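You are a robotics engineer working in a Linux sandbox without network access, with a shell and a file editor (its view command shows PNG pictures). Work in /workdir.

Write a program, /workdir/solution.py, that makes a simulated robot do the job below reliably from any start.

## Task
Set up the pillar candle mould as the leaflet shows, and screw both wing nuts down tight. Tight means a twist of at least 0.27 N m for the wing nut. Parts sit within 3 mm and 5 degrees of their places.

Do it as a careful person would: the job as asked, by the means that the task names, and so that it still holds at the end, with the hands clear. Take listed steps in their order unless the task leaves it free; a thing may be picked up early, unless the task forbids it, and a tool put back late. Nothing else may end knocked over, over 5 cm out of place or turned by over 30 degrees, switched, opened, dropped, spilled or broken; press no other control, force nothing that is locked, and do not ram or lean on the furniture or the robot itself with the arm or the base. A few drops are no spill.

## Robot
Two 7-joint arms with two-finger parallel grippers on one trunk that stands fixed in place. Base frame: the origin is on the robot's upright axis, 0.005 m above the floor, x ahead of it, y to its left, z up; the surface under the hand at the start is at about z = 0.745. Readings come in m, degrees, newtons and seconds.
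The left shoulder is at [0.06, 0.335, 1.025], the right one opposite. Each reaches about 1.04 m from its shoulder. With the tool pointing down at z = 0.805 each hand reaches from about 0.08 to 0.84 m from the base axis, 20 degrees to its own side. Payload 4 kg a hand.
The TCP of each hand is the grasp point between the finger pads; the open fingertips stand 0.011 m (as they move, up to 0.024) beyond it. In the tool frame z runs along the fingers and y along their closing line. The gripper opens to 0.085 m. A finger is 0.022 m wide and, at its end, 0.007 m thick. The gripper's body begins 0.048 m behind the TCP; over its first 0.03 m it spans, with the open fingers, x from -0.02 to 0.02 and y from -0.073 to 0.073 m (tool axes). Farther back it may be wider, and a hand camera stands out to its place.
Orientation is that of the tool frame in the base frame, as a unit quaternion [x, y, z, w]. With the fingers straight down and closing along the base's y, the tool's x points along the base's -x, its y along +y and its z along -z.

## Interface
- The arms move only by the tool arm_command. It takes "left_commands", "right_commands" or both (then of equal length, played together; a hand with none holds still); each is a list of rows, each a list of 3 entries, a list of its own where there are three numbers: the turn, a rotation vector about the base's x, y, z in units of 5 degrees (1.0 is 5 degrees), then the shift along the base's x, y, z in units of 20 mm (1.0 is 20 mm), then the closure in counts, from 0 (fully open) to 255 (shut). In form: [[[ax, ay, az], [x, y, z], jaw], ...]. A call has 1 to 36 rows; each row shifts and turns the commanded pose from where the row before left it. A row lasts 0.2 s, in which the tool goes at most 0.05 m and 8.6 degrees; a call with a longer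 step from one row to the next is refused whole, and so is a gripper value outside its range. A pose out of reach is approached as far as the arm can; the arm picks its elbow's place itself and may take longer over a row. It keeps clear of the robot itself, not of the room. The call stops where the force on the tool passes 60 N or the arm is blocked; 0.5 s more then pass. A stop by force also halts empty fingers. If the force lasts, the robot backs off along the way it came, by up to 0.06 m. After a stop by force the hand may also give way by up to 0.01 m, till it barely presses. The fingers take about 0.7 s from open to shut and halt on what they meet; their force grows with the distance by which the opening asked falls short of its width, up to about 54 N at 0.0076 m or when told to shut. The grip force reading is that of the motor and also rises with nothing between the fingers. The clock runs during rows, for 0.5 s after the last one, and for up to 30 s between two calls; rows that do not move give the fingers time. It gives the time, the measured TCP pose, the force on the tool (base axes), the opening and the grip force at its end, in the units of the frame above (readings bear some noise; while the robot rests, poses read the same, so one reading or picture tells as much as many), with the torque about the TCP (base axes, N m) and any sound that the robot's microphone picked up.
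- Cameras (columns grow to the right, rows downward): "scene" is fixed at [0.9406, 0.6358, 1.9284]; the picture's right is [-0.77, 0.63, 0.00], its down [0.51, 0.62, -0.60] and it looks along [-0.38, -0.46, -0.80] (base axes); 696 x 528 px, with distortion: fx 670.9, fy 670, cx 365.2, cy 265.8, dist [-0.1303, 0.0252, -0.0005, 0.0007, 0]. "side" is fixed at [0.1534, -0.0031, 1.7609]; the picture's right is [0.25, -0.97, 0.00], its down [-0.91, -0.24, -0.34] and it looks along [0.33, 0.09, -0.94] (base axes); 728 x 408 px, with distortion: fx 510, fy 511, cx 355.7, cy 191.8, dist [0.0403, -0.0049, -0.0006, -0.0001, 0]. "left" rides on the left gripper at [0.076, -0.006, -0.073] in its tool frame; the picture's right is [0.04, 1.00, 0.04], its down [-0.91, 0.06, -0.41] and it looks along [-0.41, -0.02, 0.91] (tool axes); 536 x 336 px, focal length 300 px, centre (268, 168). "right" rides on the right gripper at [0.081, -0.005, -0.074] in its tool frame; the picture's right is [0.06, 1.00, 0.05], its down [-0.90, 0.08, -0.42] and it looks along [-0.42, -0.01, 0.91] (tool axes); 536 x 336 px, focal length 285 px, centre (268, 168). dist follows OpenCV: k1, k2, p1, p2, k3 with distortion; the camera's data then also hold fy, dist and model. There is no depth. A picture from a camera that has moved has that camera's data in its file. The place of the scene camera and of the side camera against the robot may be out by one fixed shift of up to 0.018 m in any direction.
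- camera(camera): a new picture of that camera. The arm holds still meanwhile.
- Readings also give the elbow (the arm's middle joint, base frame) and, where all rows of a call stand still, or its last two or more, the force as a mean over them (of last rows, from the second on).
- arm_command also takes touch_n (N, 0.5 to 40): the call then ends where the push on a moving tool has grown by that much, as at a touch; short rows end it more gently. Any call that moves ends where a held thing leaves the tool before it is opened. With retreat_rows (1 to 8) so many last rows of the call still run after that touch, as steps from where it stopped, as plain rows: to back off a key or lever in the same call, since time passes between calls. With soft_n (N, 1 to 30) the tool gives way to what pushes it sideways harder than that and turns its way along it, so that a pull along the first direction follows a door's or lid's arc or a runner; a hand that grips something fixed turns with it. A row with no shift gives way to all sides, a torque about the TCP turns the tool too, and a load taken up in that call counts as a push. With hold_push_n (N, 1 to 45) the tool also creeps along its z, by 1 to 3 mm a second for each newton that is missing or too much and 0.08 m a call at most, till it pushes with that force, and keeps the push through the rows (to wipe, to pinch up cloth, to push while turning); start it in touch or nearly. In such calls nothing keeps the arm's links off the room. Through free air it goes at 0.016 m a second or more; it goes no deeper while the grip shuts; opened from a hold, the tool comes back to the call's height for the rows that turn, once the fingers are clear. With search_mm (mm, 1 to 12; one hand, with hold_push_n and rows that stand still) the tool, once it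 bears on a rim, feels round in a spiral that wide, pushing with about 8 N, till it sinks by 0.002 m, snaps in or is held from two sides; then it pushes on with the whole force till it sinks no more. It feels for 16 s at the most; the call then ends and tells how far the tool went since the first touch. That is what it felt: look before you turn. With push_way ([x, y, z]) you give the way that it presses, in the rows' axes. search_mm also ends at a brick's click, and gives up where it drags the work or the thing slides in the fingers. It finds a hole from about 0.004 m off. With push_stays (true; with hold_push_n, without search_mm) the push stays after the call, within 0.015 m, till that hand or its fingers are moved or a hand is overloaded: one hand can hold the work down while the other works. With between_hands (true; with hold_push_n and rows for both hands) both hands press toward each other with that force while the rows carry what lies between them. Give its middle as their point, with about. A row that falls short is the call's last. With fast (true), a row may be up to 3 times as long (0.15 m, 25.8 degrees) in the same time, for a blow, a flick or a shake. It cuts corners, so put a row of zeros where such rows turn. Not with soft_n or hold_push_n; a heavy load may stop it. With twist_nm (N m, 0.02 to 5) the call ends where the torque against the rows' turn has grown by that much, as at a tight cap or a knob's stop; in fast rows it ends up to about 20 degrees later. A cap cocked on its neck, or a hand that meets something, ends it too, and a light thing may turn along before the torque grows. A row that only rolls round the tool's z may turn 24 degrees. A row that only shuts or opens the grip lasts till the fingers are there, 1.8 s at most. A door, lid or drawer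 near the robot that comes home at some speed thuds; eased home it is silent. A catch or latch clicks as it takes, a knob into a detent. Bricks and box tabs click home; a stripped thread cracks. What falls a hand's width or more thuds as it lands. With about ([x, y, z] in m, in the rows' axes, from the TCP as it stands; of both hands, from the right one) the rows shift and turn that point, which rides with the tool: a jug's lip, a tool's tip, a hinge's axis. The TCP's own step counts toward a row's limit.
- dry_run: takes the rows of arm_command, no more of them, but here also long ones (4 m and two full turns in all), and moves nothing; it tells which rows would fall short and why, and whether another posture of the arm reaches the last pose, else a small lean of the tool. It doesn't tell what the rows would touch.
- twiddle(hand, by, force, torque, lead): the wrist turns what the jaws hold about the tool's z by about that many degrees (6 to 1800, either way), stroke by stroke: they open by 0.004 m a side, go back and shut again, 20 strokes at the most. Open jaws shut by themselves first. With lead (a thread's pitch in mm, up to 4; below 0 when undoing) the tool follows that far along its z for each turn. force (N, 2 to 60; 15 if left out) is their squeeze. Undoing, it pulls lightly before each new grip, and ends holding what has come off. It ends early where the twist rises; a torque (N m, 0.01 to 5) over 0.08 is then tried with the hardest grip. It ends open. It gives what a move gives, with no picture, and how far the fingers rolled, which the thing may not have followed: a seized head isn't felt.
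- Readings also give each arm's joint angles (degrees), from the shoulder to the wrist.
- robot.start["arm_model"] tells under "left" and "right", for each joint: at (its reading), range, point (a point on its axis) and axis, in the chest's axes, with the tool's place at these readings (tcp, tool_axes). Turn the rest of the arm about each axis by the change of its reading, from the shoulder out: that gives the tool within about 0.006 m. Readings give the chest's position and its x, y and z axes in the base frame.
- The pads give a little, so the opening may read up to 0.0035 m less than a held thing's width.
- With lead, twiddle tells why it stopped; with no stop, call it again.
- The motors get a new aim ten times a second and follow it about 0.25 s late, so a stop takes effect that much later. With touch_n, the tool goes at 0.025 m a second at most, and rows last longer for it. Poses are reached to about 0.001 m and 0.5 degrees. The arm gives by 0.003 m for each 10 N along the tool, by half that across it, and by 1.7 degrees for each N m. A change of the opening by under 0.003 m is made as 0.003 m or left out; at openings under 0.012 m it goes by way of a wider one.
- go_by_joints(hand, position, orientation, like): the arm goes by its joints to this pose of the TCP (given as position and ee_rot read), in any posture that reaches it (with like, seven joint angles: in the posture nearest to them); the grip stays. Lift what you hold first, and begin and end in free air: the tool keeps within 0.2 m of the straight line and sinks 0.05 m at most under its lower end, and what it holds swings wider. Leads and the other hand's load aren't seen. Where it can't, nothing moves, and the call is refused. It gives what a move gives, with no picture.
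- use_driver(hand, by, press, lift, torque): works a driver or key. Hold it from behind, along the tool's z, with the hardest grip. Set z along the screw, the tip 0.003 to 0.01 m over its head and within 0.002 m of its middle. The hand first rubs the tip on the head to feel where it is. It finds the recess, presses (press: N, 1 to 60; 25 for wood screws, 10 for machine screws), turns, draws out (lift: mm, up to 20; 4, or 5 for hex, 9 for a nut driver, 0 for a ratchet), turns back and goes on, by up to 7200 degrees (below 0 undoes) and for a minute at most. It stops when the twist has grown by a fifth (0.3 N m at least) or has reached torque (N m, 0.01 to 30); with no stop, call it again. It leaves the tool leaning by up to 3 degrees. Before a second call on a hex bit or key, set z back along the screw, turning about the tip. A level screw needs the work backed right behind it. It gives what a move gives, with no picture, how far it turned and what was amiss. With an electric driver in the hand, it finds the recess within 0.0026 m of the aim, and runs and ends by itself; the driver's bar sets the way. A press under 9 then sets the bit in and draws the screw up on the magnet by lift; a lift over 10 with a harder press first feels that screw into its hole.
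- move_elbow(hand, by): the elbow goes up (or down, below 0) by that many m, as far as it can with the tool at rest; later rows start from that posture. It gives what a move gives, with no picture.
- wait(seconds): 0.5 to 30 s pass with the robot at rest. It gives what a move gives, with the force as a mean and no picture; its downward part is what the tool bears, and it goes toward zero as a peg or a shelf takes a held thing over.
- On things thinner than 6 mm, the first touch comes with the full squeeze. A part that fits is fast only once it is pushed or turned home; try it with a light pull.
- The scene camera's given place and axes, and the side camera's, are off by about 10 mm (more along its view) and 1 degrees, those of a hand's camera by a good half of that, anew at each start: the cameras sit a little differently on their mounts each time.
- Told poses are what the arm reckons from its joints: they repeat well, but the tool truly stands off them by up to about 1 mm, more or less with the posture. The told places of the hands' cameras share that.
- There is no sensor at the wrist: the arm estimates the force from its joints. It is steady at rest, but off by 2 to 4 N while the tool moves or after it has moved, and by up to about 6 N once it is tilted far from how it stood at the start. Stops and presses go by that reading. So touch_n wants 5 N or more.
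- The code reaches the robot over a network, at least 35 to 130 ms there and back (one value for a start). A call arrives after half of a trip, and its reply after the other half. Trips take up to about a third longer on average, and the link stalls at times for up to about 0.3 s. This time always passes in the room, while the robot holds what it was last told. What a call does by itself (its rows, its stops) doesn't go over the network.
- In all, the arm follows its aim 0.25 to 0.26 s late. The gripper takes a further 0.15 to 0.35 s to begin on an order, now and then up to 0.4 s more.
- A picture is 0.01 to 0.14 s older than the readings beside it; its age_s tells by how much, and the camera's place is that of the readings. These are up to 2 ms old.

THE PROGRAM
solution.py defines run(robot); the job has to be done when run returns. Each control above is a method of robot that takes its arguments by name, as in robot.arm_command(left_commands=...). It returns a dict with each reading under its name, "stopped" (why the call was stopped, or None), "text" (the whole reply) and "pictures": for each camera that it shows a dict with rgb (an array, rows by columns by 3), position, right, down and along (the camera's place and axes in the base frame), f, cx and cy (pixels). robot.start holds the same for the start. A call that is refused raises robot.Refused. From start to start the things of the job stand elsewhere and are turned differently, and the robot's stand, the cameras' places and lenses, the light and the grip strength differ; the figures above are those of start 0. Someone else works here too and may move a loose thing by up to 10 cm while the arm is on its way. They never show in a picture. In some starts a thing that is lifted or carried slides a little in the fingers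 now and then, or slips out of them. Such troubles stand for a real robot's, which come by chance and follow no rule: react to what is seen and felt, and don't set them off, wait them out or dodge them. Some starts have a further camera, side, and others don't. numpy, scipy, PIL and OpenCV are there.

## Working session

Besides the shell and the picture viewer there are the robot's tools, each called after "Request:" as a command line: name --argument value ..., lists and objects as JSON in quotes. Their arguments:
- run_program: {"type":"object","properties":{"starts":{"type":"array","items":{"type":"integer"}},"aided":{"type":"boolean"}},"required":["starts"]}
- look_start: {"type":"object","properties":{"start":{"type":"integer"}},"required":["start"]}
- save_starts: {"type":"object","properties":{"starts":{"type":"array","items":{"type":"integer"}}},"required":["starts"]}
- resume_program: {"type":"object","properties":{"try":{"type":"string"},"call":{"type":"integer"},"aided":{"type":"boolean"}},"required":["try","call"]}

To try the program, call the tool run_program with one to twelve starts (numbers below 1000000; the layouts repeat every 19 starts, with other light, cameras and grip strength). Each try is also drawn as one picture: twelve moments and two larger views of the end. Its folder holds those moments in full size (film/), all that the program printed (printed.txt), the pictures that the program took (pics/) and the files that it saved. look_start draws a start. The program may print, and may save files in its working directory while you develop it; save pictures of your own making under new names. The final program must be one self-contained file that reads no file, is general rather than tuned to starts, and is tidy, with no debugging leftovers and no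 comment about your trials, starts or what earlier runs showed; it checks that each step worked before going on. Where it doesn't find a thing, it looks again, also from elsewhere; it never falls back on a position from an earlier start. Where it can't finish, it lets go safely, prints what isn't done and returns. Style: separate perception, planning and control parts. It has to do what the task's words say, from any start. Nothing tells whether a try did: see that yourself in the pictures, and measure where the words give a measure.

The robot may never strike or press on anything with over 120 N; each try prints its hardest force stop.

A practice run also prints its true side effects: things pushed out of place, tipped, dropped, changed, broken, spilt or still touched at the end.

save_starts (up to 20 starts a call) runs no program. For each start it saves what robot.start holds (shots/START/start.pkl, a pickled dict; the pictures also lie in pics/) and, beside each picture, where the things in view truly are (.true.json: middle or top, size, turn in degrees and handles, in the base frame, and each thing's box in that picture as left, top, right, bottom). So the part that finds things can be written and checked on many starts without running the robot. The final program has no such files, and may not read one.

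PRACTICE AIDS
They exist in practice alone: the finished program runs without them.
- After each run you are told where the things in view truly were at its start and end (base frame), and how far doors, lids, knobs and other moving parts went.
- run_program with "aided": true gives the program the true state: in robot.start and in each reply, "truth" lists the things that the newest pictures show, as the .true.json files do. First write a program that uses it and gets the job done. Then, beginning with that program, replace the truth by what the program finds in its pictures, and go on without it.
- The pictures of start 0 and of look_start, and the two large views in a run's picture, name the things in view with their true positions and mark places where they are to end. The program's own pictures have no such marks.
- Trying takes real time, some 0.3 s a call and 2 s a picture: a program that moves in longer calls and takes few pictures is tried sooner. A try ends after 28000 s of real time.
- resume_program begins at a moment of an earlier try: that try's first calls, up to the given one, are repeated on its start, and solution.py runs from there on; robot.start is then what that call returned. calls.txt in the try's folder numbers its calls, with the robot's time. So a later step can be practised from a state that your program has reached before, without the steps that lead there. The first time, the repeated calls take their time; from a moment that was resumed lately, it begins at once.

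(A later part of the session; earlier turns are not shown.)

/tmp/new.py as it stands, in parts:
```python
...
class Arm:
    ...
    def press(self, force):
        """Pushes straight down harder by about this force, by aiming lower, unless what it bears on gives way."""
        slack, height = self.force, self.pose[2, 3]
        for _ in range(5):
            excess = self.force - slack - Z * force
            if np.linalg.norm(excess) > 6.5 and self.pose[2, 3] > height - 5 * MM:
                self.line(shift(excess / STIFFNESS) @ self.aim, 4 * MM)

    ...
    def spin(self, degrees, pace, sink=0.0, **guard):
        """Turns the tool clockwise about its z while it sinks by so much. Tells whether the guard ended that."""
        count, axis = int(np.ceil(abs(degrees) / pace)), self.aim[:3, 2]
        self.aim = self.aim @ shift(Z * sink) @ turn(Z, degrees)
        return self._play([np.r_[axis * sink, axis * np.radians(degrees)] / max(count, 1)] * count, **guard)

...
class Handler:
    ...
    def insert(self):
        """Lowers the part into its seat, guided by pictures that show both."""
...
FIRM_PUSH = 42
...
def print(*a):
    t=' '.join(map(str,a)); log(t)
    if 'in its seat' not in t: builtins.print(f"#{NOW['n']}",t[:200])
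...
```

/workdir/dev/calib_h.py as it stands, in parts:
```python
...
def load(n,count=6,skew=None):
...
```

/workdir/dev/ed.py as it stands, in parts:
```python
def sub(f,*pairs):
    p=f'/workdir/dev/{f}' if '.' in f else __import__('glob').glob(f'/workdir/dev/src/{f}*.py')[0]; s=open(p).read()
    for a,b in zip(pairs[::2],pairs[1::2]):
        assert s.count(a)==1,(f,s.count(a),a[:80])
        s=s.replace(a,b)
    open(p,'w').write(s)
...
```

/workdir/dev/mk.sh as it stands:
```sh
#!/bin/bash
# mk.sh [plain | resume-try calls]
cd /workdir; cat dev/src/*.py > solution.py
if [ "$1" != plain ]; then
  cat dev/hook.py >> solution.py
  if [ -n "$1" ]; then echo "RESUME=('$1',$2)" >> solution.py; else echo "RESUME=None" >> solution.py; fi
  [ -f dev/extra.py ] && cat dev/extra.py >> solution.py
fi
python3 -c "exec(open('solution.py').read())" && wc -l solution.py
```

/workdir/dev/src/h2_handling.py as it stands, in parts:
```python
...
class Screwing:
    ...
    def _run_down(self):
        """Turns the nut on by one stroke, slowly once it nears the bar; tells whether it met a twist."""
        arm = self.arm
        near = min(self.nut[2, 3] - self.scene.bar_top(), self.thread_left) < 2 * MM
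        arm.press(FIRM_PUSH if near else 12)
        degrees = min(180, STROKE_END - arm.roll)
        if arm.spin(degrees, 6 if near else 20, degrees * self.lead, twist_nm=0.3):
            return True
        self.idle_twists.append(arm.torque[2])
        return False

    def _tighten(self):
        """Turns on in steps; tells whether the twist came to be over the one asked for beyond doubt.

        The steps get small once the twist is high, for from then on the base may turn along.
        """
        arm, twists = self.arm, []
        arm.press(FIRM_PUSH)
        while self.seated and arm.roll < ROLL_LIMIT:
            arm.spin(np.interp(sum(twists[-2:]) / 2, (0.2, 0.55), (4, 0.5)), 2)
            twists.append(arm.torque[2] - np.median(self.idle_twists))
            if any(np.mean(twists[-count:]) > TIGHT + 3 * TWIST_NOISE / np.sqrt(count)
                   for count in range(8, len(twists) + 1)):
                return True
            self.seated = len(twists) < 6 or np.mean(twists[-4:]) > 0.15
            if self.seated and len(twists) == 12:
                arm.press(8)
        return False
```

```bash
cd /workdir && ls dev/extra.py 2>/dev/null; dev/mk.sh && cat dev/strokes.sh dev/nutturn.py && sed -n 100,150p dev/src/h2_handling.py
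```

```text
2589 solution.py
#!/bin/bash
grep -E "stroke|tight" runs/$1/ov/log.txt | sed -E 's/ [0-9]+s stroke//; s/nut ([0-9.]+) \[[^]]*\]/n\1/; s/err \[[^]]*\] //; s/at \[[^]]*\] //; s/mould True ([0-9.]+) \[[^]]*\]/m\1/'
"""nutturn.py RUN...: true turn of each nut against the base in its last stroke, beside the hand's"""
import sys,pickle,re,numpy as np
from scipy.spatial.transform import Rotation as R
for run in sys.argv[1:]:
    rec=pickle.load(open(f'/workdir/runs/{run}/tape.pkl','rb'))['rec']
    L=open(f'/workdir/runs/{run}/ov/log.txt').read().split('\n')
    for i,l in enumerate(L):
        if l.startswith('A wing nut is tight'):
            n=int(L[i-1].split()[0][1:]); a,b=map(int,re.search(r'stroke (-?\d+)>(-?\d+)',L[i-1]).groups())
            steps=len(L[i-1].split('S')[-1].split())-2
            cams=[k for k,(nm,_,r) in enumerate(rec) if nm=='camera']
            k=max(c for c in cams if c<n); side=rec[k][1]['camera']; p=np.array(rec[k-1][2][side+'_position'])
            def st(k):
                T=rec[k][2].get('truth',[]); nut=[t for t in T if t['name']=='wing nut' and np.linalg.norm(np.array(t['centre'])[:2]-p[:2])<.02]; base=[t for t in T if t['name']=='mould base']
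                return (nut[0],base[0]) if nut and base else None
            s0=st(k); later=[s for s in map(st,[c for c in cams if c>n]) if s]
            if not later: continue
            key=[q for q in s0[0] if 'turn' in q or 'yaw' in q][0]
            print(run,'hand',b-a,'after stop',steps*4,'nut',[round(((s0[0][key]-s0[1][key])-(s[0][key]-s[1][key]))%360) for s in (later[0],later[-1])])
            arm.aim = arm.pose
            arm.move(tool(Z * (entry[2] + max(off[2], 0))), 4 * MM)
            arm.feel(tool(-Z * 4 * MM))
            if missed and not within(2.8) and not kind.screwed:
                arm.grope()
                arm.feel(at_height(arm.aim, tool(-Z * 4 * MM)[2, 3]))
            if within(5 if kind.screwed else 7 if missed else 2.8):
                return
            missed = True
            arm.line(at_height(arm.aim, tool(entry)[2, 3]), 0.01)
        raise Trouble(f"the {kind.name} does not go into its seat")

    def _look(self):
        arm, scene = self.arm, self.scene
        view = arm.look()
        seen = scene.follow_load(view, arm.load)
        if not seen:
            raise Trouble(f"the {self.kind.name} does not sit in the fingers as it should")
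        arm.load = seen
        if not (scene.follow_mould([view], [arm.load])
                or scene.follow_mould(self.crew.look_over(scene.base.middle, 2, arms=[arm]), [arm.load])):
            raise Trouble("the mould is not where it was")

    def start_thread(self):
        """Turns the nut, which the fingers have just set on its stud, into the thread and opens them."""
        arm, seat = self.arm, self.target.seat
        held, arm.load = arm.load.pose, None
        self.scene.mount(self.kind, seat, arm.pose @ held)
        arm.ease()
        arm.spin(STROKE_END - arm.roll, 15, hold_push_n=5)
        arm.aim = arm.pose
        self.scene.mount(self.kind, seat, arm.pose @ held)
        arm.set_opening(self.grasp.opening)

    def let_go(self, rest=None):
        """Opens and withdraws the fingers; what they held counts as loose until it has been looked at."""
        arm = self.arm
        if arm.load:
            self.scene.loose.insert(0, self.part.at(arm.pose @ arm.load.pose if rest is None else rest))
            arm.load = None
        arm.ease()
        arm.set_opening(self.grasp.opening)
        arm.line(arm.aim @ shift(-Z * self.grasp.standoff), 0.012)
        self.crew.rise(arm, CLEAR)
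        arm.set_opening(WIDE_OPEN)


STROKE_END, ROLL_LIMIT = 90, 160
TIGHT, TWIST_NOISE = 0.27, 0.11
FIRM_PUSH = 42
```

Request:
run_program --starts '[177,145,129]'

```text
start 177: the program ran to its end; ended at 1084 s after 673 calls; force stops 0; side effects: none; picture: runs/056_start177/film.png
truly, at the start (base frame, m): mould base middle [0.492, 0.053, 0.814], turned 114.0 degrees; wick pin middle [0.383, 0.384, 0.818], turned -74.0 degrees; mould half middle [0.4, 0.226, 0.81], turned 104.0 degrees; mould half middle [0.516, 0.202, 0.81], turned -116.0 degrees; clamp band middle [0.476, -0.378, 0.773], turned -90.0 degrees; top bar middle [0.611, -0.253, 0.775], turned -73.0 degrees; wing nut middle [0.574, -0.382, 0.769], turned 103.0 degrees; wing nut middle [0.512, -0.147, 0.767], turned 150.0 degrees; mould clamp board middle [0.544, -0.275, 0.761], turned -80.0 degrees; mould half board middle [0.494, 0.329, 0.758], turned -79.0 degrees; mould leaflet middle [0.793, 0.038, 0.885], turned -84.0 degrees
truly, at the end (base frame, m): mould base middle [0.497, 0.054, 0.814], turned 86.0 degrees; wick pin middle [0.497, 0.054, 0.815], turned -124.0 degrees; mould half middle [0.498, 0.067, 0.81], turned 87.0 degrees; mould half middle [0.497, 0.041, 0.81], turned -94.0 degrees; clamp band middle [0.498, 0.054, 0.816], turned -93.0 degrees; top bar middle [0.497, 0.054, 0.862], turned -93.0 degrees; wing nut middle [0.501, 0.112, 0.877], turned -177.0 degrees; wing nut middle [0.494, -0.004, 0.877], turned -7.0 degrees
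#425 A wing nut is tight.
#668 A wing nut is tight.
#673 The mould is set up and both wing nuts are tight.

start 145: the program ran to its end; ended at 973 s after 619 calls; force stops 0; side effects: none; picture: runs/056_start145/film.png
truly, at the start (base frame, m): mould base middle [0.581, -0.038, 0.82], turned 15.0 degrees; wick pin middle [0.659, 0.268, 0.825], turned 163.0 degrees; mould half middle [0.563, 0.327, 0.816], turned -63.0 degrees; mould half middle [0.531, 0.268, 0.816], turned 14.0 degrees; clamp band middle [0.558, -0.218, 0.78], turned 127.0 degrees; top bar middle [0.632, -0.333, 0.779], turned -39.0 degrees; wing nut middle [0.438, -0.414, 0.776], turned -11.0 degrees; wing nut middle [0.458, -0.221, 0.775], turned -17.0 degrees; mould half board middle [0.654, 0.272, 0.764], turned -98.0 degrees; mould clamp board middle [0.567, -0.323, 0.768], turned -98.0 degrees
truly, at the end (base frame, m): mould base middle [0.569, -0.046, 0.82], turned 1.0 degrees; wick pin middle [0.569, -0.046, 0.821], turned 105.0 degrees; mould half middle [0.556, -0.046, 0.817], turned -179.0 degrees; mould half middle [0.582, -0.046, 0.817], turned 1.0 degrees; clamp band middle [0.57, -0.046, 0.822], turned -179.0 degrees; top bar middle [0.57, -0.045, 0.868], turned 1.0 degrees; wing nut middle [0.627, -0.045, 0.883], turned -37.0 degrees; wing nut middle [0.511, -0.047, 0.883], turned -37.0 degrees
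#410 A wing nut is tight.
#614 A wing nut is tight.
#619 The mould is set up and both wing nuts are tight.

start 129: the program ran to its end; ended at 1126 s after 686 calls; force stops 0; side effects: none; picture: runs/056_start129/film.png
truly, at the start (base frame, m): mould base middle [0.456, -0.007, 0.824], turned 0.0 degrees; wick pin middle [0.609, 0.247, 0.828], turned 158.0 degrees; mould half middle [0.402, 0.249, 0.819], turned 19.0 degrees; mould half middle [0.507, 0.233, 0.819], turned -60.0 degrees; clamp band middle [0.446, -0.305, 0.78], turned -150.0 degrees; top bar middle [0.59, -0.329, 0.782], turned -99.0 degrees; wing nut middle [0.56, -0.209, 0.775], turned 153.0 degrees; wing nut middle [0.542, -0.432, 0.775], turned -80.0 degrees; mould clamp board middle [0.516, -0.318, 0.767], turned -99.0 degrees; mould half board middle [0.474, 0.281, 0.763], turned -85.0 degrees; mould leaflet middle [0.777, -0.053, 0.89], turned -88.0 degrees
truly, at the end (base frame, m): mould base middle [0.456, -0.009, 0.824], turned -1.0 degrees; wick pin middle [0.456, -0.009, 0.825], turned 80.0 degrees; mould half middle [0.47, -0.01, 0.82], turned -1.0 degrees; mould half middle [0.442, -0.009, 0.82], turned 179.0 degrees; clamp band middle [0.456, -0.01, 0.826], turned 179.0 degrees; top bar middle [0.455, -0.01, 0.876], turned 179.0 degrees; wing nut middle [0.393, -0.008, 0.892], turned 67.0 degrees; wing nut middle [0.519, -0.01, 0.892], turned 146.0 degrees; mould half board middle [0.474, 0.281, 0.763], turned -85.0 degrees
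#70 Setback: the pin is sliding out of the fingers.
#181 Setback: the part left the fingers.
#506 A wing nut is tight.
#682 A wing nut is tight.
#686 The mould is set up and both wing nuts are tight.
```

```bash
cd /workdir && for s in 177 145 129; do echo == $s; dev/strokes.sh 056_start$s | grep -B3 "A wing nut is tight" | cut -c1-520; done
```

```text
== 177
#387 -90>90 w3.2>3.2 sunk 1.3 n0.73 gap 1.6 m0.82 -0.0 | 23/.13 31/.14 36/.14 39/.13 35/.24
#399 -90>90 w3.2>3.2 sunk 1.2 n0.72 gap 1.1 m0.82 0.7 | 22/.10 32/.06 37/.05 40/.06 36/.19
#423 -90>28 w3.2>3.7 sunk 1.3 n0.73 gap 0.6 m0.82 0.9 | 22/.18 32/.16 36/.16 38/.17 -0/.17S 20/.12 32/.11 35/.10 39/.10 38/.53 38/.62 37/.61 36/.69 37/.65 38/.64 37/.62 36/.64
A wing nut is tight.
--
#631 -90>90 w3.2>3.2 sunk 1.2 n0.76 gap 2.3 m0.75 -0.4 | 25/.19 35/.19 39/.18 38/.21
#642 -91>90 w3.2>3.2 sunk 1.1 n0.76 gap 1.7 m0.75 -0.5 | 26/.18 35/.18 40/.14 37/.13
#666 -91>44 w3.2>3.7 sunk 0.9 n0.75 gap 1.1 m0.76 -0.5 | 25/.05 35/.07 39/.08 -0/-.04S 25/.07 35/.08 37/.07 41/.44 41/.55 37/.46 38/.50 36/.44 35/.42 36/.64 36/.56 37/.56 38/.66
A wing nut is tight.
== 145
#374 -91>89 w3.1>3.1 sunk 3.4 n0.81 gap 1.4 m0.87 -0.1 | 24/.09 31/.08 36/.11 32/.11
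#385 -91>88 w3.1>3.1 sunk 3.1 n0.80 gap 1.0 m0.87 0.4 | 25/-.07 32/.12 36/.02 33/.06
#408 -92>64 w3.1>3.6 sunk 3.1 n0.84 gap 0.4 m0.87 0.3 | 25/-.01 32/.12 36/.15 38/.18 0/.02S 27/-.02 34/-.01 39/.04 38/.47 38/.39 37/.41 39/.56 39/.44 38/.40 38/.48 37/.62
A wing nut is tight.
--
#576 -92>88 w3.1>3.1 sunk 2.8 n0.82 gap 1.9 m0.79 0.1 | 19/.06 28/.17 31/.23 36/.24 35/.18
#588 -92>88 w3.1>3.1 sunk 3.7 n0.85 gap 1.3 m0.80 -0.3 | 19/.11 30/.08 32/.05 35/.12 33/.16
#612 -92>63 w3.1>3.6 sunk 3.6 n0.84 gap 0.7 m0.78 -0.1 | 19/.10 30/.10 31/.16 36/.14 3/-.03S 21/.04 31/.15 39/.20 40/.18 40/.54 40/.61 40/.33 40/.40 40/.59 40/.60 39/.56 40/.53
A wing nut is tight.
== 129
#470 -92>87 w3.5>3.5 sunk 1.3 n0.81 gap 2.7 m0.65 -0.1 | 25/-.05 36/-.05 38/-.04 38/-.04
#481 -92>88 w3.5>3.5 sunk 1.3 n0.81 gap 2.0 m0.67 0.0 | 27/-.08 36/-.09 40/-.09 36/-.08
#504 -92>69 w3.5>4.0 sunk 1.4 n0.78 gap 1.4 m0.68 -0.1 | 27/.01 36/-.05 41/-.04 3/-.14S 26/.02 36/-.21 42/-.12 43/-.14 44/.23 44/.34 42/.26 42/.31 43/.52 42/.62 44/.77 40/.48
A wing nut is tight.
--
#647 -90>90 w3.5>3.5 sunk 0.7 n0.66 gap 2.7 m0.67 0.0 | 7/-.12 7/.00
#658 -89>90 w3.5>3.5 sunk 0.9 n0.66 gap 2.1 m0.60 0.1 | 29/.06 36/.04 38/.03 35/.04
#680 -89>68 w3.5>3.5 sunk 1.2 n0.68 gap 1.3 m0.61 -0.2 | 29/.08 36/.07 40/.08 -1/-.41S 31/-.19 38/-.32 40/-.23 38/.41 38/.47 38/.52 37/.41 41/.63 40/.75 38/.40 38/.46
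A wing nut is tight.
```

```bash
cd /workdir && grep -n "mould True" runs/056_start177/ov/log.txt | sed -E 's/^[0-9]+:(#[0-9]+) [0-9]+s (.{0,14}).*mould True ([0-9.]+ \[[^]]*\] -?[0-9.]+).*/\1 \2 | \3/' | awk '{y=$NF; if (y>0.7||y<-0.7) print}' | cut -c1-150; echo; grep -n "mould True" runs/056_start145/ov/log.txt | sed -E 's/^[0-9]+:(#[0-9]+) [0-9]+s (.{0,14}).*mould True ([0-9.]+ \[[^]]*\] -?[0-9.]+).*/\1 \2 | \3/' | awk '{y=$NF; if (y>0.7||y<-0.7) print}' | cut -c1-150
cat > /tmp/st.py <<'E'
import sys,pickle,numpy as np
from scipy.spatial.transform import Rotation as R
np.set_printoptions(precision=2,suppress=True,linewidth=200)
rec=pickle.load(open(f'/workdir/runs/{sys.argv[1]}/tape.pkl','rb'))['rec']
a,b=int(sys.argv[2]),int(sys.argv[3]); p0=None
for i in range(a,b):
    n,k,r=rec[i]
    if n!='arm_command': print(i+1,n); continue
    side='left' if 'left_commands' in k else 'right'; rows=k[side+'_commands']
    p=np.array(r[side+'_position'])*1000; p0=p if p0 is None else p0
    M=R.from_quat(r[side+'_ee_rot']).as_matrix()
    print(i+1,f"{r['clock']:.1f}",len(rows),f"cmd {sum(x[0][2] for x in rows)*5:.1f} dz {sum(x[1][2] for x in rows)*20:.1f}",f"yaw {np.degrees(np.arctan2(M[1,0],M[0,0])):.1f}",p-p0,np.array(r[side+'_ft_force']),np.array(r[side+'_ft_torque']),r[side+'_width'],r['stopped'])
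E
python /tmp/st.py 056_start177 403 426; python /tmp/st.py 056_start177 646 669
```

```text
#302 stroke -1>90 w | 0.85 [-0.9 -0.6 -0.5] -0.9
#423 stroke -90>28  | 0.82 [-1.2 1.8 -0.1] 0.9
#522  | 0.38 [0.6 3.2 -0.] -3.8
#528  | 0.48 [0.6 6.8 -0.] -5.7
#535  | 0.82 [-0.2 0.1 0.1] -1.0

#466  | 0.81 [-0.9 -10.1 -0.2] -10.0
404 camera
405 649.1 1 cmd 0.2 dz -1.1 yaw 137.1 [0. 0. 0.] [-1.5 -1.6 -0.8] [ 0.08 -0.29  0.22] 0.0465 None
406 650.7 1 cmd 0.0 dz 0.0 yaw 137.1 [0. 0. 0.] [-1.5 -1.8 -1. ] [ 0.07 -0.3   0.21] 0.0032 None
407 652.1 4 cmd 0.0 dz -15.0 yaw 136.9 [ 0.1  0.3 -0.1] [-3.8 -6.1 21.6] [-0.04 -0.2   0.18] 0.0032 None
408 653.0 2 cmd 0.0 dz -6.9 yaw 136.9 [ 0.3  1.  -0.3] [-3.1 -6.  31.8] [ 0.09 -0.15  0.16] 0.0032 None
409 653.8 1 cmd 0.0 dz -3.3 yaw 136.9 [ 0.3  1.  -0.3] [-3.8 -7.3 36.3] [ 0.08 -0.1   0.16] 0.0032 None
410 654.5 1 cmd 0.0 dz -1.7 yaw 137.0 [ 0.2  0.9 -0.3] [-2.2 -4.6 38.5] [ 0.1  -0.17  0.17] 0.0032 None
411 659.0 30 cmd -180.0 dz -0.6 yaw 32.9 [ 0.   1.3 -0.8] [-1.8 -2.  -0.2] [-0.02 -0.1   0.17] 0.0032 stopped in row 18 (right hand): the torque grew by the amount asked; the commanded pose is now the measured one
412 660.3 4 cmd 0.0 dz -15.0 yaw 33.0 [ 1.4  3.  -0.6] [-2.5 -4.5 20.4] [-0.15  0.17  0.12] 0.0032 None
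413 661.3 2 cmd 0.0 dz -7.6 yaw 33.1 [ 1.5  3.4 -0.7] [-4.8 -6.3 32. ] [-0.3   0.08  0.11] 0.0032 None
414 662.0 1 cmd 0.0 dz -3.5 yaw 33.1 [ 1.5  3.4 -0.8] [-4.3 -5.6 35.4] [-0.33  0.12  0.1 ] 0.0032 None
415 662.8 1 cmd 0.0 dz -2.3 yaw 33.1 [ 1.4  3.3 -0.8] [-4.2 -5.5 39.2] [-0.31  0.06  0.1 ] 0.0032 None
416 663.8 2 cmd -4.0 dz 0.0 yaw 29.7 [ 2.2  5.4 -1.2] [-2.5 -5.  38.5] [ 0.25 -0.17  0.53] 0.0037 None
417 664.7 2 cmd -4.0 dz 0.0 yaw 25.9 [ 2.2  5.7 -1.2] [-2.4 -2.9 38. ] [-0.04 -0.3   0.62] 0.0037 None
418 665.5 1 cmd -1.7 dz 0.0 yaw 24.0 [ 2.3  6.  -1.2] [-1.3 -3.7 37.4] [ 0.08 -0.11  0.61] 0.0037 None
419 666.2 1 cmd -1.3 dz 0.0 yaw 22.8 [ 2.3  6.  -1.2] [-0.2 -2.  36.3] [ 0.17 -0.16  0.69] 0.0037 None
420 667.0 1 cmd -1.0 dz 0.0 yaw 21.9 [ 2.2  5.9 -1.2] [-0.1 -2.4 37. ] [ 0.27 -0.12  0.65] 0.0037 None
421 667.7 1 cmd -0.8 dz 0.0 yaw 20.9 [ 2.2  5.9 -1.3] [-0.1 -2.7 37.7] [ 0.09 -0.16  0.64] 0.0037 None
422 668.5 1 cmd -1.0 dz 0.0 yaw 20.0 [ 2.1  6.1 -1.3] [-0.5 -3.2 37.3] [ 0.14 -0.28  0.62] 0.0037 None
423 669.2 1 cmd -1.2 dz 0.0 yaw 18.7 [ 2.3  6.  -1.3] [-1.3 -1.8 36.3] [ 0.03 -0.25  0.64] 0.0037 None
424 670.8 5 cmd 0.0 dz 27.9 yaw 18.4 [-0.2  0.8 -1.4] [-2.   1.  -1.6] [ 0.1  -0.96  0.41] 0.0032 None
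425 672.2 1 cmd 0.0 dz 0.0 yaw 18.3 [-0.8  0.3 -1.7] [-1.5  0.2 -0.6] [-0.21 -0.3   0.07] 0.0467 None
426 673.3 3 cmd 0.0 dz 26.8 yaw 18.3 [-1.  -0.9 25.2] [-1.2  0.2 -1.3] [-0.1  -0.22  0.09] 0.0467 None
647 camera
648 1049.9 1 cmd 0.6 dz 0.8 yaw 127.8 [0. 0. 0.] [-0.5 -1.6  0. ] [ 0.13 -0.21  0.07] 0.0467 None
649 1051.5 1 cmd 0.0 dz 0.0 yaw 127.7 [ 0.  -0.2  0. ] [-0.5 -1.8 -0.3] [ 0.11 -0.21  0.05] 0.0032 None
650 1052.8 4 cmd 0.0 dz -15.0 yaw 127.7 [-0.1 -0.2  0. ] [-3.  -6.5 24.7] [ 0.04 -0.1   0.05] 0.0032 None
651 1053.8 2 cmd 0.0 dz -6.1 yaw 127.7 [-0.2 -0.2  0. ] [-2.6 -6.7 34.7] [0.09 0.   0.07] 0.0032 None
652 1054.6 1 cmd 0.0 dz -2.5 yaw 127.7 [-0.2 -0.2  0. ] [-2.  -6.  39.2] [ 0.08 -0.02  0.08] 0.0032 None
653 1060.2 30 cmd -180.0 dz -0.6 yaw 19.8 [-0.9 -0.6 -0.5] [-1.2 -3.1 -0.5] [ 0.07 -0.07 -0.04] 0.0032 stopped in row 19 (right hand): the torque grew by the amount asked; the commanded pose is now the measured one
654 1061.6 4 cmd 0.0 dz -15.0 yaw 20.0 [ 0.1  1.1 -0.4] [-3.4 -6.7 25.1] [-0.17  0.    0.07] 0.0032 None
655 1062.6 2 cmd 0.0 dz -5.9 yaw 19.9 [ 0.1  1.  -0.5] [-3.1 -7.2 34.9] [-0.18  0.05  0.08] 0.0032 None
656 1063.3 1 cmd 0.0 dz -2.4 yaw 19.9 [ 0.   0.9 -0.6] [-2.5 -6.4 37.3] [-0.1  -0.07  0.07] 0.0032 None
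657 1064.3 2 cmd -4.0 dz 0.0 yaw 16.8 [-0.1  0.9 -0.6] [-3.3 -6.7 40.7] [-0.06 -0.09  0.44] 0.0032 None
658 1065.2 2 cmd -4.0 dz 0.0 yaw 12.7 [-0.2  1.1 -0.7] [-2.9 -7.7 41.3] [ 0.1  -0.06  0.55] 0.0037 None
659 1066.2 2 cmd -2.5 dz 0.0 yaw 10.4 [ 0.2  2.4 -0.6] [-3.3 -3.5 36.8] [-0.04 -0.24  0.46] 0.0037 None
660 1067.1 2 cmd -2.4 dz 0.0 yaw 8.0 [ 0.4  2.9 -0.6] [-2.1 -3.4 37.6] [-0.12 -0.06  0.5 ] 0.0037 None
661 1068.1 2 cmd -2.6 dz 0.0 yaw 5.3 [ 0.6  3.4 -0.6] [-1.9 -2.6 36.1] [ 0.02 -0.2   0.44] 0.0037 None
662 1069.0 2 cmd -2.7 dz 0.0 yaw 2.4 [ 0.7  3.9 -0.8] [-1.2 -0.7 35.1] [ 0.05 -0.62  0.42] 0.0037 None
663 1070.0 2 cmd -3.1 dz 0.0 yaw -0.5 [ 0.6  3.8 -0.8] [-3.  -0.1 36.3] [-0.15 -0.73  0.64] 0.0037 None
664 1071.0 2 cmd -2.1 dz 0.0 yaw -2.7 [ 0.8  3.9 -0.8] [-2.4 -1.1 36.5] [-0.02 -0.61  0.56] 0.0037 None
665 1071.7 1 cmd -1.4 dz 0.0 yaw -4.0 [ 0.9  3.9 -0.9] [-1.7 -1.  36.6] [-0.08 -0.52  0.56] 0.0037 None
666 1072.5 1 cmd -1.8 dz 0.0 yaw -6.2 [ 0.9  4.  -0.9] [-1.1 -1.1 38.1] [-0.09 -0.23  0.66] 0.0037 None
667 1073.8 4 cmd 0.0 dz 22.8 yaw -6.8 [-1.  -0.6 -1. ] [0.  1.5 2.1] [-0.03 -0.58  0.25] 0.0032 None
668 1075.2 1 cmd 0.0 dz 0.0 yaw -6.7 [-1.3 -1.3 -1. ] [0.3 0.2 2.5] [-0.27 -0.08  0.1 ] 0.0465 None
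669 1076.3 3 cmd 0.0 dz 26.8 yaw -6.7 [-1.5 -1.6 25.4] [-1.2 -1.4  0.2] [ 0.13 -0.27  0.06] 0.0465 None
```

```bash
cd /workdir && ls runs/*/tape.pkl | sed 's#runs/##; s#_start.*##' | sort | uniq -c | tr '\n' ';'; cat > /tmp/tw.py <<'E'
import sys,glob,pickle,numpy as np
out=[]
for f in sorted(glob.glob('/workdir/runs/0[3-5]*/tape.pkl')):
    try: rec=pickle.load(open(f,'rb'))['rec']
    except Exception as e: continue
    cur=None; idle=[]
    for i,(n,k,r) in enumerate(rec):
        if n!='arm_command' or isinstance(r,str):
            if cur and len(cur['s'])>=4: out.append(cur)
            cur=None; continue
        side='left' if 'left_commands' in k else 'right'; rows=k[side+'_commands']
        deg=-sum(x[0][2] for x in rows)*5
        if 'twist_nm' in k:
            if r['stopped']: cur=dict(run=f.split('/')[-2],i=i,idle=np.median([0.11]+idle[-12:]),s=[])
            else: idle.append(r[side+'_ft_torque'][2])
        elif cur is not None and 0.2<deg<8: cur['s'].append((deg,r[side+'_ft_torque'][2],r[side+'_ft_force'][2],r[side+'_width']))
seen=set(); res=[]
for c in out:
    key=(c['run'].split('_')[1],c['i'],c['s'][0][1],len(c['s']))
    if key in seen: continue
    seen.add(key); res.append(c)
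pickle.dump(res,open('/tmp/tw.pkl','wb')); print(len(res))
for c in res[-60:]: print(c['run'],f"i{c['idle']:.2f} sum{sum(s[0] for s in c['s']):.0f}",' '.join(f"{s[0]:.1f}:{s[1]-c['idle']:.2f}" for s in c['s']).replace(':0.',':.')[:170])
E
python /tmp/tw.py
```

```text
      6 023;      1 024;     12 025;     12 026;     12 027;      1 028;     12 029;     12 030;     12 031;      1 032;      4 033;      6 034;     12 035;      6 037;      4 038;      4 039;      4 040;      6 041;      2 045;      1 051;      1 054;      3 056;140
035_start108 i0.13 sum24 4.0:.29 4.0:.21 4.0:.20 4.0:.36 4.0:.59 4.0:.61
035_start108 i0.13 sum24 4.0:.20 4.0:.25 4.0:.15 4.0:.11 4.0:.10 4.0:.04
035_start108 i0.13 sum24 4.0:.03 4.0:.19 4.0:.26 4.0:.09 4.0:.04 4.0:-0.11
035_start108 i0.14 sum24 4.0:.03 4.0:.05 4.0:-0.02 4.0:.03 4.0:.10 4.0:.14
035_start81 i-0.11 sum20 4.0:.33 4.0:.35 4.0:.45 4.0:.51 4.0:.44
035_start93 i0.11 sum28 4.0:.08 4.0:.07 4.0:.11 4.0:.30 4.0:.34 4.0:.48 4.0:.66
037_start118 i0.03 sum20 4.0:.06 4.0:.27 4.0:.35 4.0:.54 4.0:.50
037_start37 i0.11 sum16 4.0:.32 4.0:.39 4.0:.61 4.0:.58
037_start37 i0.11 sum24 4.0:.27 4.0:.33 4.0:.43 4.0:.44 4.0:.41 4.0:.67
037_start42 i0.07 sum16 4.0:.12 4.0:.35 4.0:.70 4.0:.73
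037_start42 i0.04 sum24 4.0:.22 4.0:.09 4.0:.19 4.0:.12 4.0:.02 4.0:-0.01
037_start42 i0.08 sum24 4.0:.31 4.0:.20 4.0:.38 4.0:.35 4.0:.47 4.0:.62
037_start69 i0.03 sum16 4.0:.32 4.0:.46 4.0:.43 4.0:.59
037_start69 i0.03 sum24 4.0:-0.06 4.0:.01 4.0:.07 4.0:.14 4.0:.08 4.0:-0.04
037_start69 i0.03 sum20 4.0:.36 4.0:.41 4.0:.47 4.0:.54 4.0:.69
037_start75 i0.00 sum32 4.0:.20 4.0:.38 4.0:.40 4.0:.30 4.0:.23 4.0:.56 4.0:.42 4.0:.56
037_start75 i0.04 sum16 4.0:.27 4.0:.49 4.0:.52 4.0:.63
037_start94 i-0.01 sum25 4.0:-0.04 4.0:.08 4.0:-0.12 4.0:.16 4.0:.14 4.0:.08 0.5:.10
037_start94 i-0.01 sum24 4.0:.20 4.0:.07 4.0:.24 4.0:.15 4.0:.00 4.0:.05
037_start94 i-0.04 sum24 4.0:.20 4.0:.27 4.0:.15 4.0:.07 4.0:.07 4.0:.06
037_start94 i0.06 sum20 4.0:.16 4.0:.44 4.0:.35 4.0:.46 4.0:.70
041_start102 i0.08 sum20 4.0:.26 4.0:.37 4.0:.41 4.0:.56 4.0:.58
041_start102 i0.01 sum24 4.0:.01 4.0:.00 4.0:.02 4.0:.00 4.0:.13 4.0:.11 0.3:.02
041_start102 i0.06 sum24 4.0:.10 4.0:-0.06 4.0:-0.07 4.0:-0.13 4.0:-0.06 4.0:-0.09
041_start102 i0.06 sum16 4.0:.42 4.0:.41 4.0:.53 4.0:.59
041_start109 i0.20 sum16 4.0:.40 4.0:.35 4.0:.40 4.0:.67
041_start109 i0.22 sum16 4.0:.40 4.0:.55 4.0:.39 4.0:.52
041_start118 i0.01 sum16 4.0:.39 4.0:.49 4.0:.47 4.0:.67
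041_start118 i0.06 sum16 4.0:.32 4.0:.39 4.0:.61 4.0:.58
041_start37 i0.10 sum24 4.0:.24 4.0:.14 4.0:.42 4.0:.50 4.0:.47 4.0:.73
041_start42 i0.04 sum24 4.0:.00 4.0:.20 4.0:.04 4.0:.04 4.0:-0.02 4.0:.01
041_start42 i0.08 sum24 4.0:.07 4.0:.18 4.0:.37 4.0:.47 4.0:.41 4.0:.61
041_start42 i0.16 sum24 4.0:.01 4.0:-0.07 4.0:-0.03 4.0:-0.11 4.0:.02 4.0:-0.09
041_start42 i0.15 sum20 4.0:.16 4.0:.28 4.0:.29 4.0:.62 4.0:.63
041_start94 i0.11 sum24 4.0:-0.15 4.0:-0.21 4.0:-0.23 4.0:-0.21 4.0:-0.18 4.0:.00
041_start94 i0.01 sum24 4.0:.10 4.0:.10 4.0:.07 4.0:.23 4.0:.04 4.0:.18
041_start94 i0.00 sum24 4.0:.18 4.0:.34 4.0:.21 4.0:.40 4.0:.61 4.0:.79
041_start94 i-0.01 sum24 4.0:-0.01 4.0:-0.01 4.0:.11 4.0:-0.07 4.0:-0.01 4.0:.06
041_start94 i-0.01 sum24 4.0:.06 4.0:-0.10 4.0:.04 4.0:.08 4.0:.23 4.0:.20 0.4:-0.02
045_start129 i0.00 sum24 4.0:.32 4.0:.26 4.0:.52 4.0:.29 4.0:.53 4.0:.69
045_start129 i-0.04 sum24 4.0:-0.09 4.0:-0.05 4.0:-0.01 4.0:.07 4.0:.06 4.0:.17
045_start129 i-0.02 sum24 4.0:.27 4.0:.30 4.0:.34 4.0:.63 4.0:.41 4.0:.77
045_start133 i0.11 sum24 4.0:-0.08 4.0:-0.07 4.0:-0.06 4.0:.05 4.0:-0.02 4.0:-0.01
045_start133 i-0.01 sum16 4.0:.35 4.0:.39 4.0:.46 4.0:.63
051_start143 i0.04 sum24 4.0:.26 4.0:.21 4.0:.11 4.0:.06 4.0:-0.06 4.0:.02 0.2:.03
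051_start143 i0.04 sum27 4.0:.10 4.0:.17 4.0:.20 4.0:.14 4.0:.26 4.0:.44 1.5:.49 1.5:.49
051_start143 i0.04 sum24 4.0:.14 4.0:.02 4.0:.15 4.0:.15 4.0:-0.01 4.0:.12
051_start143 i0.07 sum24 4.0:.17 4.0:.03 4.0:.14 4.0:.26 4.0:.11 4.0:.12
051_start143 i0.07 sum24 4.0:.06 4.0:.09 4.0:.07 4.0:.14 4.0:.19 4.0:.00
051_start143 i0.08 sum13 4.0:.25 4.0:.37 4.0:.58 1.5:.60
054_start165 i-0.03 sum24 4.0:.20 4.0:.12 4.0:.19 4.0:.11 4.0:-0.05 4.0:.13
054_start165 i0.00 sum24 4.0:.06 4.0:-0.05 4.0:-0.11 4.0:-0.03 4.0:-0.01 4.0:-0.10
054_start165 i0.00 sum18 4.0:.33 4.0:.21 3.3:.38 3.0:.49 1.6:.60 0.5:.67 0.5:.69 0.5:.61
054_start165 i0.00 sum19 4.0:.20 4.0:.27 3.7:.44 2.5:.43 1.7:.51 1.4:.52 0.9:.58 0.6:.56
056_start129 i-0.01 sum20 4.0:.24 4.0:.35 3.0:.27 2.9:.32 3.0:.53 1.7:.63 0.5:.78 0.5:.49
056_start129 i-0.02 sum13 4.0:.43 3.9:.49 1.5:.54 0.9:.43 1.2:.65 0.7:.77 0.5:.42 0.5:.48
056_start145 i0.06 sum20 4.0:.41 3.9:.34 2.2:.35 2.5:.51 1.7:.39 1.5:.35 2.3:.42 2.1:.56
056_start145 i0.07 sum18 4.0:.47 3.7:.54 1.1:.26 2.1:.33 3.2:.52 1.9:.53 0.9:.49 1.0:.46
056_start177 i0.15 sum15 4.0:.38 4.0:.47 1.7:.46 1.3:.54 1.0:.50 0.8:.49 1.0:.47 1.2:.49
056_start177 i0.16 sum27 4.0:.28 4.0:.39 2.5:.30 2.4:.34 2.6:.28 2.7:.26 3.1:.48 2.1:.40 1.4:.40 1.8:.50
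```

```bash
cd /workdir && cat dev/ed.py && grep -n "def follow_mould" -A 42 dev/src/d4_scene.py && grep -n "def follow_nut" -A 22 dev/src/d4_scene.py && sed -n 408,413p runs/056_start177/calls.txt
```

```text
def sub(f,*pairs):
    p=f'/workdir/dev/{f}' if '.' in f else __import__('glob').glob(f'/workdir/dev/src/{f}*.py')[0]; s=open(p).read()
    for a,b in zip(pairs[::2],pairs[1::2]):
        assert s.count(a)==1,(f,s.count(a),a[:80])
        s=s.replace(a,b)
    open(p,'w').write(s)
def cut(f,start,end,new):
    """replaces from the start text up to (not including) the end text; end None = end of file"""
    p=f'/workdir/dev/{f}' if '.' in f else __import__('glob').glob(f'/workdir/dev/src/{f}*.py')[0]; s=open(p).read()
    assert s.count(start)==1,(f,s.count(start),start)
    i=s.index(start); j=len(s) if end is None else s.index(end,i+1)
    open(p,'w').write(s[:i]+new+s[j:])
137:    def follow_mould(self, views, held=()):
138-        """Follows the mould, which is loose on the table; tells whether the views show it."""
139-        belief, others = self.base.belief, [*self.things(), *held]
140-        last = shift(Z * (self.table.height - belief.pose[2, 3])) @ belief.pose
141-
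142-        def rated(pose):
143-            belief.renew(pose, (8, 8, 0.4), (0.03, 0.03, 5))
144-            fit(list(itertools.product(views, self.mould())), [belief], others, reaches=(8, 6, 4, 3, 2, 2))
145-            return agreement(views, self.base, others), belief.pose
146-
147-        best = rated(last)
148-        if best[0] < SURE:
149-            best = best_of([best] + [rated(shift(way) @ last) for way in ring(4 * MM, 0, 6)])
150-        if best[0] < GLIMPSED:
151-            turned = [last @ turn(Z, yaw) for yaw in range(-60, 61, 3)]
152-            best = best_of(rated(pose) for _, pose in scan(views, self.base, turned, 0.12, 3 * MM, held)[:3])
153-        belief.pose = best[1] if best[0] >= GLIMPSED else last
154-        return best[0] >= GLIMPSED
155-
156-    def follow_load(self, view, load):
157-        """The held part as the view shows it, for it may have slid or swung between the pads; None if it doesn't."""
158-        def rated(pose, place, angle):
159-            body = refit([view], load.at(pose, place, angle, held=True), self.things())
160-            return agreement([view], body, self.things()), body
161-
162-        kept = rated(load.pose, (0.4, 0.3, 1.5), (0.5, 1, 1))
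163-        moved = best_of(rated(shift(Z * slide * MM) @ turn(Y, swung) @ load.pose, (10, 0.3, 10), (0.5, 10, 1))
164-                        for slide in (0, -8, 8, 18) for swung in (0, -12, 12))
165-        best, body = moved if moved[0] > max(kept[0] + 0.06, 0.5) else kept
166-        return body if best > 0.3 else None
167-
168-    def follow_nut(self, view, seat, expected):
169-        """The pose of the nut on a stud: as the view shows it or, if it doesn't do so clearly, as expected."""
170-        kind, others = self.kit["nut"], self.things(self.mounted["nut", seat])
171-        stud = self.base.pose @ kind.seats[seat]
172-        height = np.clip(expected[2, 3], self.bar_top(), stud[2, 3] + 3 * MM)
173-        expected = pose_of((swing(expected[:3, 2], Z) @ expected)[:3, :3], [*expected[:2, 3], height])
174-        on_stud = [pose_of(expected[:3, :3], [*stud[:2, 3], height + lift * MM]) for lift in (0, 3, -3)]
175-        best = 0.45, expected
176-        for yaw, pose in itertools.product(sorted(range(-90, 90, 15), key=abs), [*on_stud, expected]):
177-            nut = kind.body(pose @ turn(Z, yaw), (0.4, 0.4, 1), (0.1, 0.1, 10))
178-            refit([view], nut, others, (7, 4, 3, 2, 2))
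179-            best = best_of([best, (agreement([view], nut, others), nut.pose)])
168:    def follow_nut(self, view, seat, expected):
169-        """The pose of the nut on a stud: as the view shows it or, if it doesn't do so clearly, as expected."""
170-        kind, others = self.kit["nut"], self.things(self.mounted["nut", seat])
171-        stud = self.base.pose @ kind.seats[seat]
172-        height = np.clip(expected[2, 3], self.bar_top(), stud[2, 3] + 3 * MM)
173-        expected = pose_of((swing(expected[:3, 2], Z) @ expected)[:3, :3], [*expected[:2, 3], height])
174-        on_stud = [pose_of(expected[:3, :3], [*stud[:2, 3], height + lift * MM]) for lift in (0, 3, -3)]
175-        best = 0.45, expected
176-        for yaw, pose in itertools.product(sorted(range(-90, 90, 15), key=abs), [*on_stud, expected]):
177-            nut = kind.body(pose @ turn(Z, yaw), (0.4, 0.4, 1), (0.1, 0.1, 10))
178-            refit([view], nut, others, (7, 4, 3, 2, 2))
179-            best = best_of([best, (agreement([view], nut, others), nut.pose)])
180-            if best[0] > SURE:
181-                break
182-        return best[1]
183-
184-    def bar_top(self):
185-        return self.base.pose[2, 3] + BAR_TOP * self.scale * MM
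186-
187-    def mount(self, kind, seat, pose):
188-        """Notes that a part stands upright in a seat, at this pose."""
189-        local = inverse(self.base.pose) @ pose
190-        local = self.on_base[kind.name, seat] = about(apply(local, kind.shape.middle), swing(local[:3, 2], Z)) @ local
408 653.0 s arm_command
409 653.8 s arm_command
410 654.5 s arm_command
411 659.0 s arm_command
412 660.3 s arm_command
413 661.3 s arm_command
```

```bash
cd /workdir && python - <<'E'
import sys; sys.path.insert(0,'dev')
from ed import *
sub('h2','FIRM_PUSH = 42','LIGHT_PUSH, FIRM_PUSH, HARD_PUSH = 12, 42, 50',
 'FIRM_PUSH if near else 12','FIRM_PUSH if near else LIGHT_PUSH',
 '''        arm, twists = self.arm, []
        arm.press(FIRM_PUSH)
''','''        arm, twists, step = self.arm, [], 4
        arm.press(HARD_PUSH)
''',
 '''            arm.spin(np.interp(sum(twists[-2:]) / 2, (0.2, 0.55), (4, 0.5)), 2)
            twists.append(arm.torque[2] - np.median(self.idle_twists))
''','''            arm.spin(step, 2)
            twists.append(arm.torque[2] - np.median(self.idle_twists))
            step = np.interp(np.mean(twists[-2:]), (0.2, 0.52), (4, 0.5))
''')
E
dev/mk.sh
```

```text
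2590 solution.py
```

Request:
run_program --starts '[177,145,182,183,184,185]'

```text
start 177: the program ran to its end; ended at 1026 s after 667 calls; force stops 0; side effects: none; picture: runs/057_start177/film.png
truly, at the start (base frame, m): mould base middle [0.492, 0.053, 0.814], turned 114.0 degrees; wick pin middle [0.383, 0.384, 0.818], turned -74.0 degrees; mould half middle [0.4, 0.226, 0.81], turned 104.0 degrees; mould half middle [0.516, 0.202, 0.81], turned -116.0 degrees; clamp band middle [0.476, -0.378, 0.773], turned -90.0 degrees; top bar middle [0.611, -0.253, 0.775], turned -73.0 degrees; wing nut middle [0.574, -0.382, 0.769], turned 103.0 degrees; wing nut middle [0.512, -0.147, 0.767], turned 150.0 degrees; mould clamp board middle [0.544, -0.275, 0.761], turned -80.0 degrees; mould half board middle [0.494, 0.329, 0.758], turned -79.0 degrees; mould leaflet middle [0.793, 0.038, 0.885], turned -84.0 degrees
truly, at the end (base frame, m): mould base middle [0.478, 0.06, 0.814], turned 105.0 degrees; wick pin middle [0.478, 0.059, 0.815], turned -106.0 degrees; mould half middle [0.475, 0.072, 0.81], turned 105.0 degrees; mould half middle [0.482, 0.047, 0.81], turned -75.0 degrees; clamp band middle [0.478, 0.059, 0.816], turned -75.0 degrees; top bar middle [0.479, 0.059, 0.862], turned -75.0 degrees; wing nut middle [0.463, 0.116, 0.877], turned -158.0 degrees; wing nut middle [0.493, 0.004, 0.877], turned -59.0 degrees
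#428 A wing nut is tight.
#662 A wing nut is tight.
#667 The mould is set up and both wing nuts are tight.

start 145: the program ran to its end; ended at 982 s after 623 calls; force stops 0; side effects: none; picture: runs/057_start145/film.png
truly, at the start (base frame, m): mould base middle [0.581, -0.038, 0.82], turned 15.0 degrees; wick pin middle [0.659, 0.268, 0.825], turned 163.0 degrees; mould half middle [0.563, 0.327, 0.816], turned -63.0 degrees; mould half middle [0.531, 0.268, 0.816], turned 14.0 degrees; clamp band middle [0.558, -0.218, 0.78], turned 127.0 degrees; top bar middle [0.632, -0.333, 0.779], turned -39.0 degrees; wing nut middle [0.438, -0.414, 0.776], turned -11.0 degrees; wing nut middle [0.458, -0.221, 0.775], turned -17.0 degrees; mould half board middle [0.654, 0.272, 0.764], turned -98.0 degrees; mould clamp board middle [0.567, -0.323, 0.768], turned -98.0 degrees
truly, at the end (base frame, m): mould base middle [0.563, -0.048, 0.82], turned 1.0 degrees; wick pin middle [0.563, -0.048, 0.821], turned 105.0 degrees; mould half middle [0.55, -0.048, 0.817], turned -179.0 degrees; mould half middle [0.576, -0.048, 0.817], turned 1.0 degrees; clamp band middle [0.563, -0.048, 0.822], turned -180.0 degrees; top bar middle [0.563, -0.047, 0.868], turned 1.0 degrees; wing nut middle [0.621, -0.047, 0.883], turned -41.0 degrees; wing nut middle [0.505, -0.048, 0.883], turned -41.0 degrees
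#413 A wing nut is tight.
#618 A wing nut is tight.
#623 The mould is set up and both wing nuts are tight.

start 182: the program ran to its end; ended at 947 s after 584 calls; force stops 0; side effects: none; picture: runs/057_start182/film.png
truly, at the start (base frame, m): mould base middle [0.444, -0.151, 0.819], turned -122.0 degrees; wick pin middle [0.387, 0.237, 0.823], turned 26.0 degrees; mould half middle [0.598, 0.148, 0.814], turned -2.0 degrees; mould half middle [0.374, 0.133, 0.814], turned 44.0 degrees; clamp band middle [0.516, -0.329, 0.776], turned -98.0 degrees; top bar middle [0.55, -0.461, 0.776], turned -137.0 degrees; wing nut middle [0.386, -0.408, 0.772], turned 49.0 degrees; wing nut middle [0.429, -0.497, 0.771], turned 15.0 degrees; mould clamp board middle [0.473, -0.44, 0.764], turned -93.0 degrees; mould half board middle [0.478, 0.145, 0.76], turned -97.0 degrees; mould leaflet middle [0.757, -0.151, 0.888], turned -94.0 degrees
truly, at the end (base frame, m): mould base middle [0.444, -0.153, 0.819], turned -123.0 degrees; wick pin middle [0.444, -0.153, 0.82], turned 6.0 degrees; mould half middle [0.437, -0.164, 0.816], turned -123.0 degrees; mould half middle [0.452, -0.141, 0.816], turned 57.0 degrees; clamp band middle [0.445, -0.152, 0.821], turned -123.0 degrees; top bar middle [0.445, -0.153, 0.869], turned -123.0 degrees; wing nut middle [0.411, -0.204, 0.885], turned 14.0 degrees; wing nut middle [0.478, -0.102, 0.885], turned 22.0 degrees
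#408 A wing nut is tight.
#579 A wing nut is tight.
#584 The mould is set up and both wing nuts are tight.

start 183: the program ran to its end; ended at 1082 s after 738 calls; force stops 0; side effects: none; picture: runs/057_start183/film.png
truly, at the start (base frame, m): mould base middle [0.581, -0.038, 0.82], turned 15.0 degrees; wick pin middle [0.659, 0.268, 0.825], turned 163.0 degrees; mould half middle [0.563, 0.327, 0.816], turned -63.0 degrees; mould half middle [0.531, 0.268, 0.816], turned 14.0 degrees; clamp band middle [0.558, -0.218, 0.78], turned 127.0 degrees; top bar middle [0.632, -0.334, 0.779], turned -38.0 degrees; wing nut middle [0.438, -0.414, 0.776], turned -11.0 degrees; wing nut middle [0.458, -0.221, 0.775], turned -17.0 degrees; mould clamp board middle [0.567, -0.323, 0.768], turned -98.0 degrees; mould half board middle [0.654, 0.272, 0.764], turned -98.0 degrees
truly, at the end (base frame, m): mould base middle [0.56, -0.055, 0.82], turned 12.0 degrees; wick pin middle [0.56, -0.054, 0.821], turned 127.0 degrees; mould half middle [0.547, -0.057, 0.817], turned -168.0 degrees; mould half middle [0.573, -0.052, 0.817], turned 12.0 degrees; clamp band middle [0.561, -0.055, 0.822], turned -168.0 degrees; top bar middle [0.559, -0.055, 0.868], turned 12.0 degrees; wing nut middle [0.617, -0.043, 0.883], turned 158.0 degrees; wing nut middle [0.503, -0.067, 0.883], turned -32.0 degrees
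#433 A wing nut is tight.
#733 A wing nut is tight.
#738 The mould is set up and both wing nuts are tight.

start 184: the program ran to its end; ended at 888 s after 579 calls; force stops 0; side effects: none; picture: runs/057_start184/film.png
truly, at the start (base frame, m): mould base middle [0.524, -0.129, 0.821], turned -99.0 degrees; wick pin middle [0.53, 0.095, 0.826], turned 24.0 degrees; mould half middle [0.482, 0.238, 0.817], turned 143.0 degrees; mould half middle [0.391, 0.107, 0.817], turned -132.0 degrees; clamp band middle [0.391, -0.379, 0.78], turned -65.0 degrees; top bar middle [0.587, -0.368, 0.782], turned -86.0 degrees; wing nut middle [0.381, -0.285, 0.776], turned 63.0 degrees; wing nut middle [0.484, -0.526, 0.765], turned 173.0 degrees; mould clamp board middle [0.507, -0.374, 0.768], turned -86.0 degrees; mould half board middle [0.514, 0.143, 0.764], turned -97.0 degrees; mould leaflet middle [0.795, -0.123, 0.891], turned -94.0 degrees
truly, at the end (base frame, m): mould base middle [0.525, -0.129, 0.821], turned -100.0 degrees; wick pin middle [0.525, -0.129, 0.823], turned 10.0 degrees; mould half middle [0.527, -0.115, 0.818], turned 80.0 degrees; mould half middle [0.523, -0.142, 0.818], turned -100.0 degrees; clamp band middle [0.526, -0.128, 0.824], turned 81.0 degrees; top bar middle [0.525, -0.129, 0.871], turned -100.0 degrees; wing nut middle [0.515, -0.188, 0.886], turned 121.0 degrees; wing nut middle [0.535, -0.071, 0.886], turned 131.0 degrees; black bag middle [0.257, 0.709, 0.957], its own corners [[0.116, 0.52, 0.957], [0.378, 0.507, 0.96], [0.398, 0.906, 0.957], [0.135, 0.919, 0.957]], 100% lying open
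#406 A wing nut is tight.
#574 A wing nut is tight.
#579 The mould is set up and both wing nuts are tight.

start 185: the program ran to its end; ended at 1103 s after 693 calls; force stops 0; side effects: none; picture: runs/057_start185/film.png
truly, at the start (base frame, m): mould base middle [0.525, 0.068, 0.812], turned -46.0 degrees; wick pin middle [0.576, 0.431, 0.816], turned 77.0 degrees; mould half middle [0.677, 0.355, 0.807], turned 179.0 degrees; mould half middle [0.457, 0.396, 0.807], turned 154.0 degrees; clamp band middle [0.437, -0.279, 0.766], turned 35.0 degrees; top bar middle [0.637, -0.217, 0.768], turned -77.0 degrees; wing nut middle [0.447, -0.1, 0.751], turned -3.0 degrees; wing nut middle [0.604, -0.101, 0.761], turned -163.0 degrees; mould half board middle [0.555, 0.345, 0.75], turned -84.0 degrees; mould clamp board middle [0.554, -0.236, 0.754], turned -77.0 degrees; mould leaflet middle [0.828, 0.089, 0.877], turned -89.0 degrees
truly, at the end (base frame, m): mould base middle [0.518, 0.07, 0.812], turned -46.0 degrees; wick pin middle [0.519, 0.07, 0.813], turned 33.0 degrees; mould half middle [0.509, 0.081, 0.808], turned 133.0 degrees; mould half middle [0.529, 0.06, 0.808], turned -47.0 degrees; clamp band middle [0.519, 0.071, 0.814], turned 133.0 degrees; top bar middle [0.519, 0.07, 0.864], turned -46.0 degrees; wing nut middle [0.475, 0.116, 0.881], turned 130.0 degrees; wing nut middle [0.562, 0.024, 0.881], turned 120.0 degrees
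#461 A wing nut is tight.
#689 A wing nut is tight.
#693 The mould is set up and both wing nuts are tight.
```

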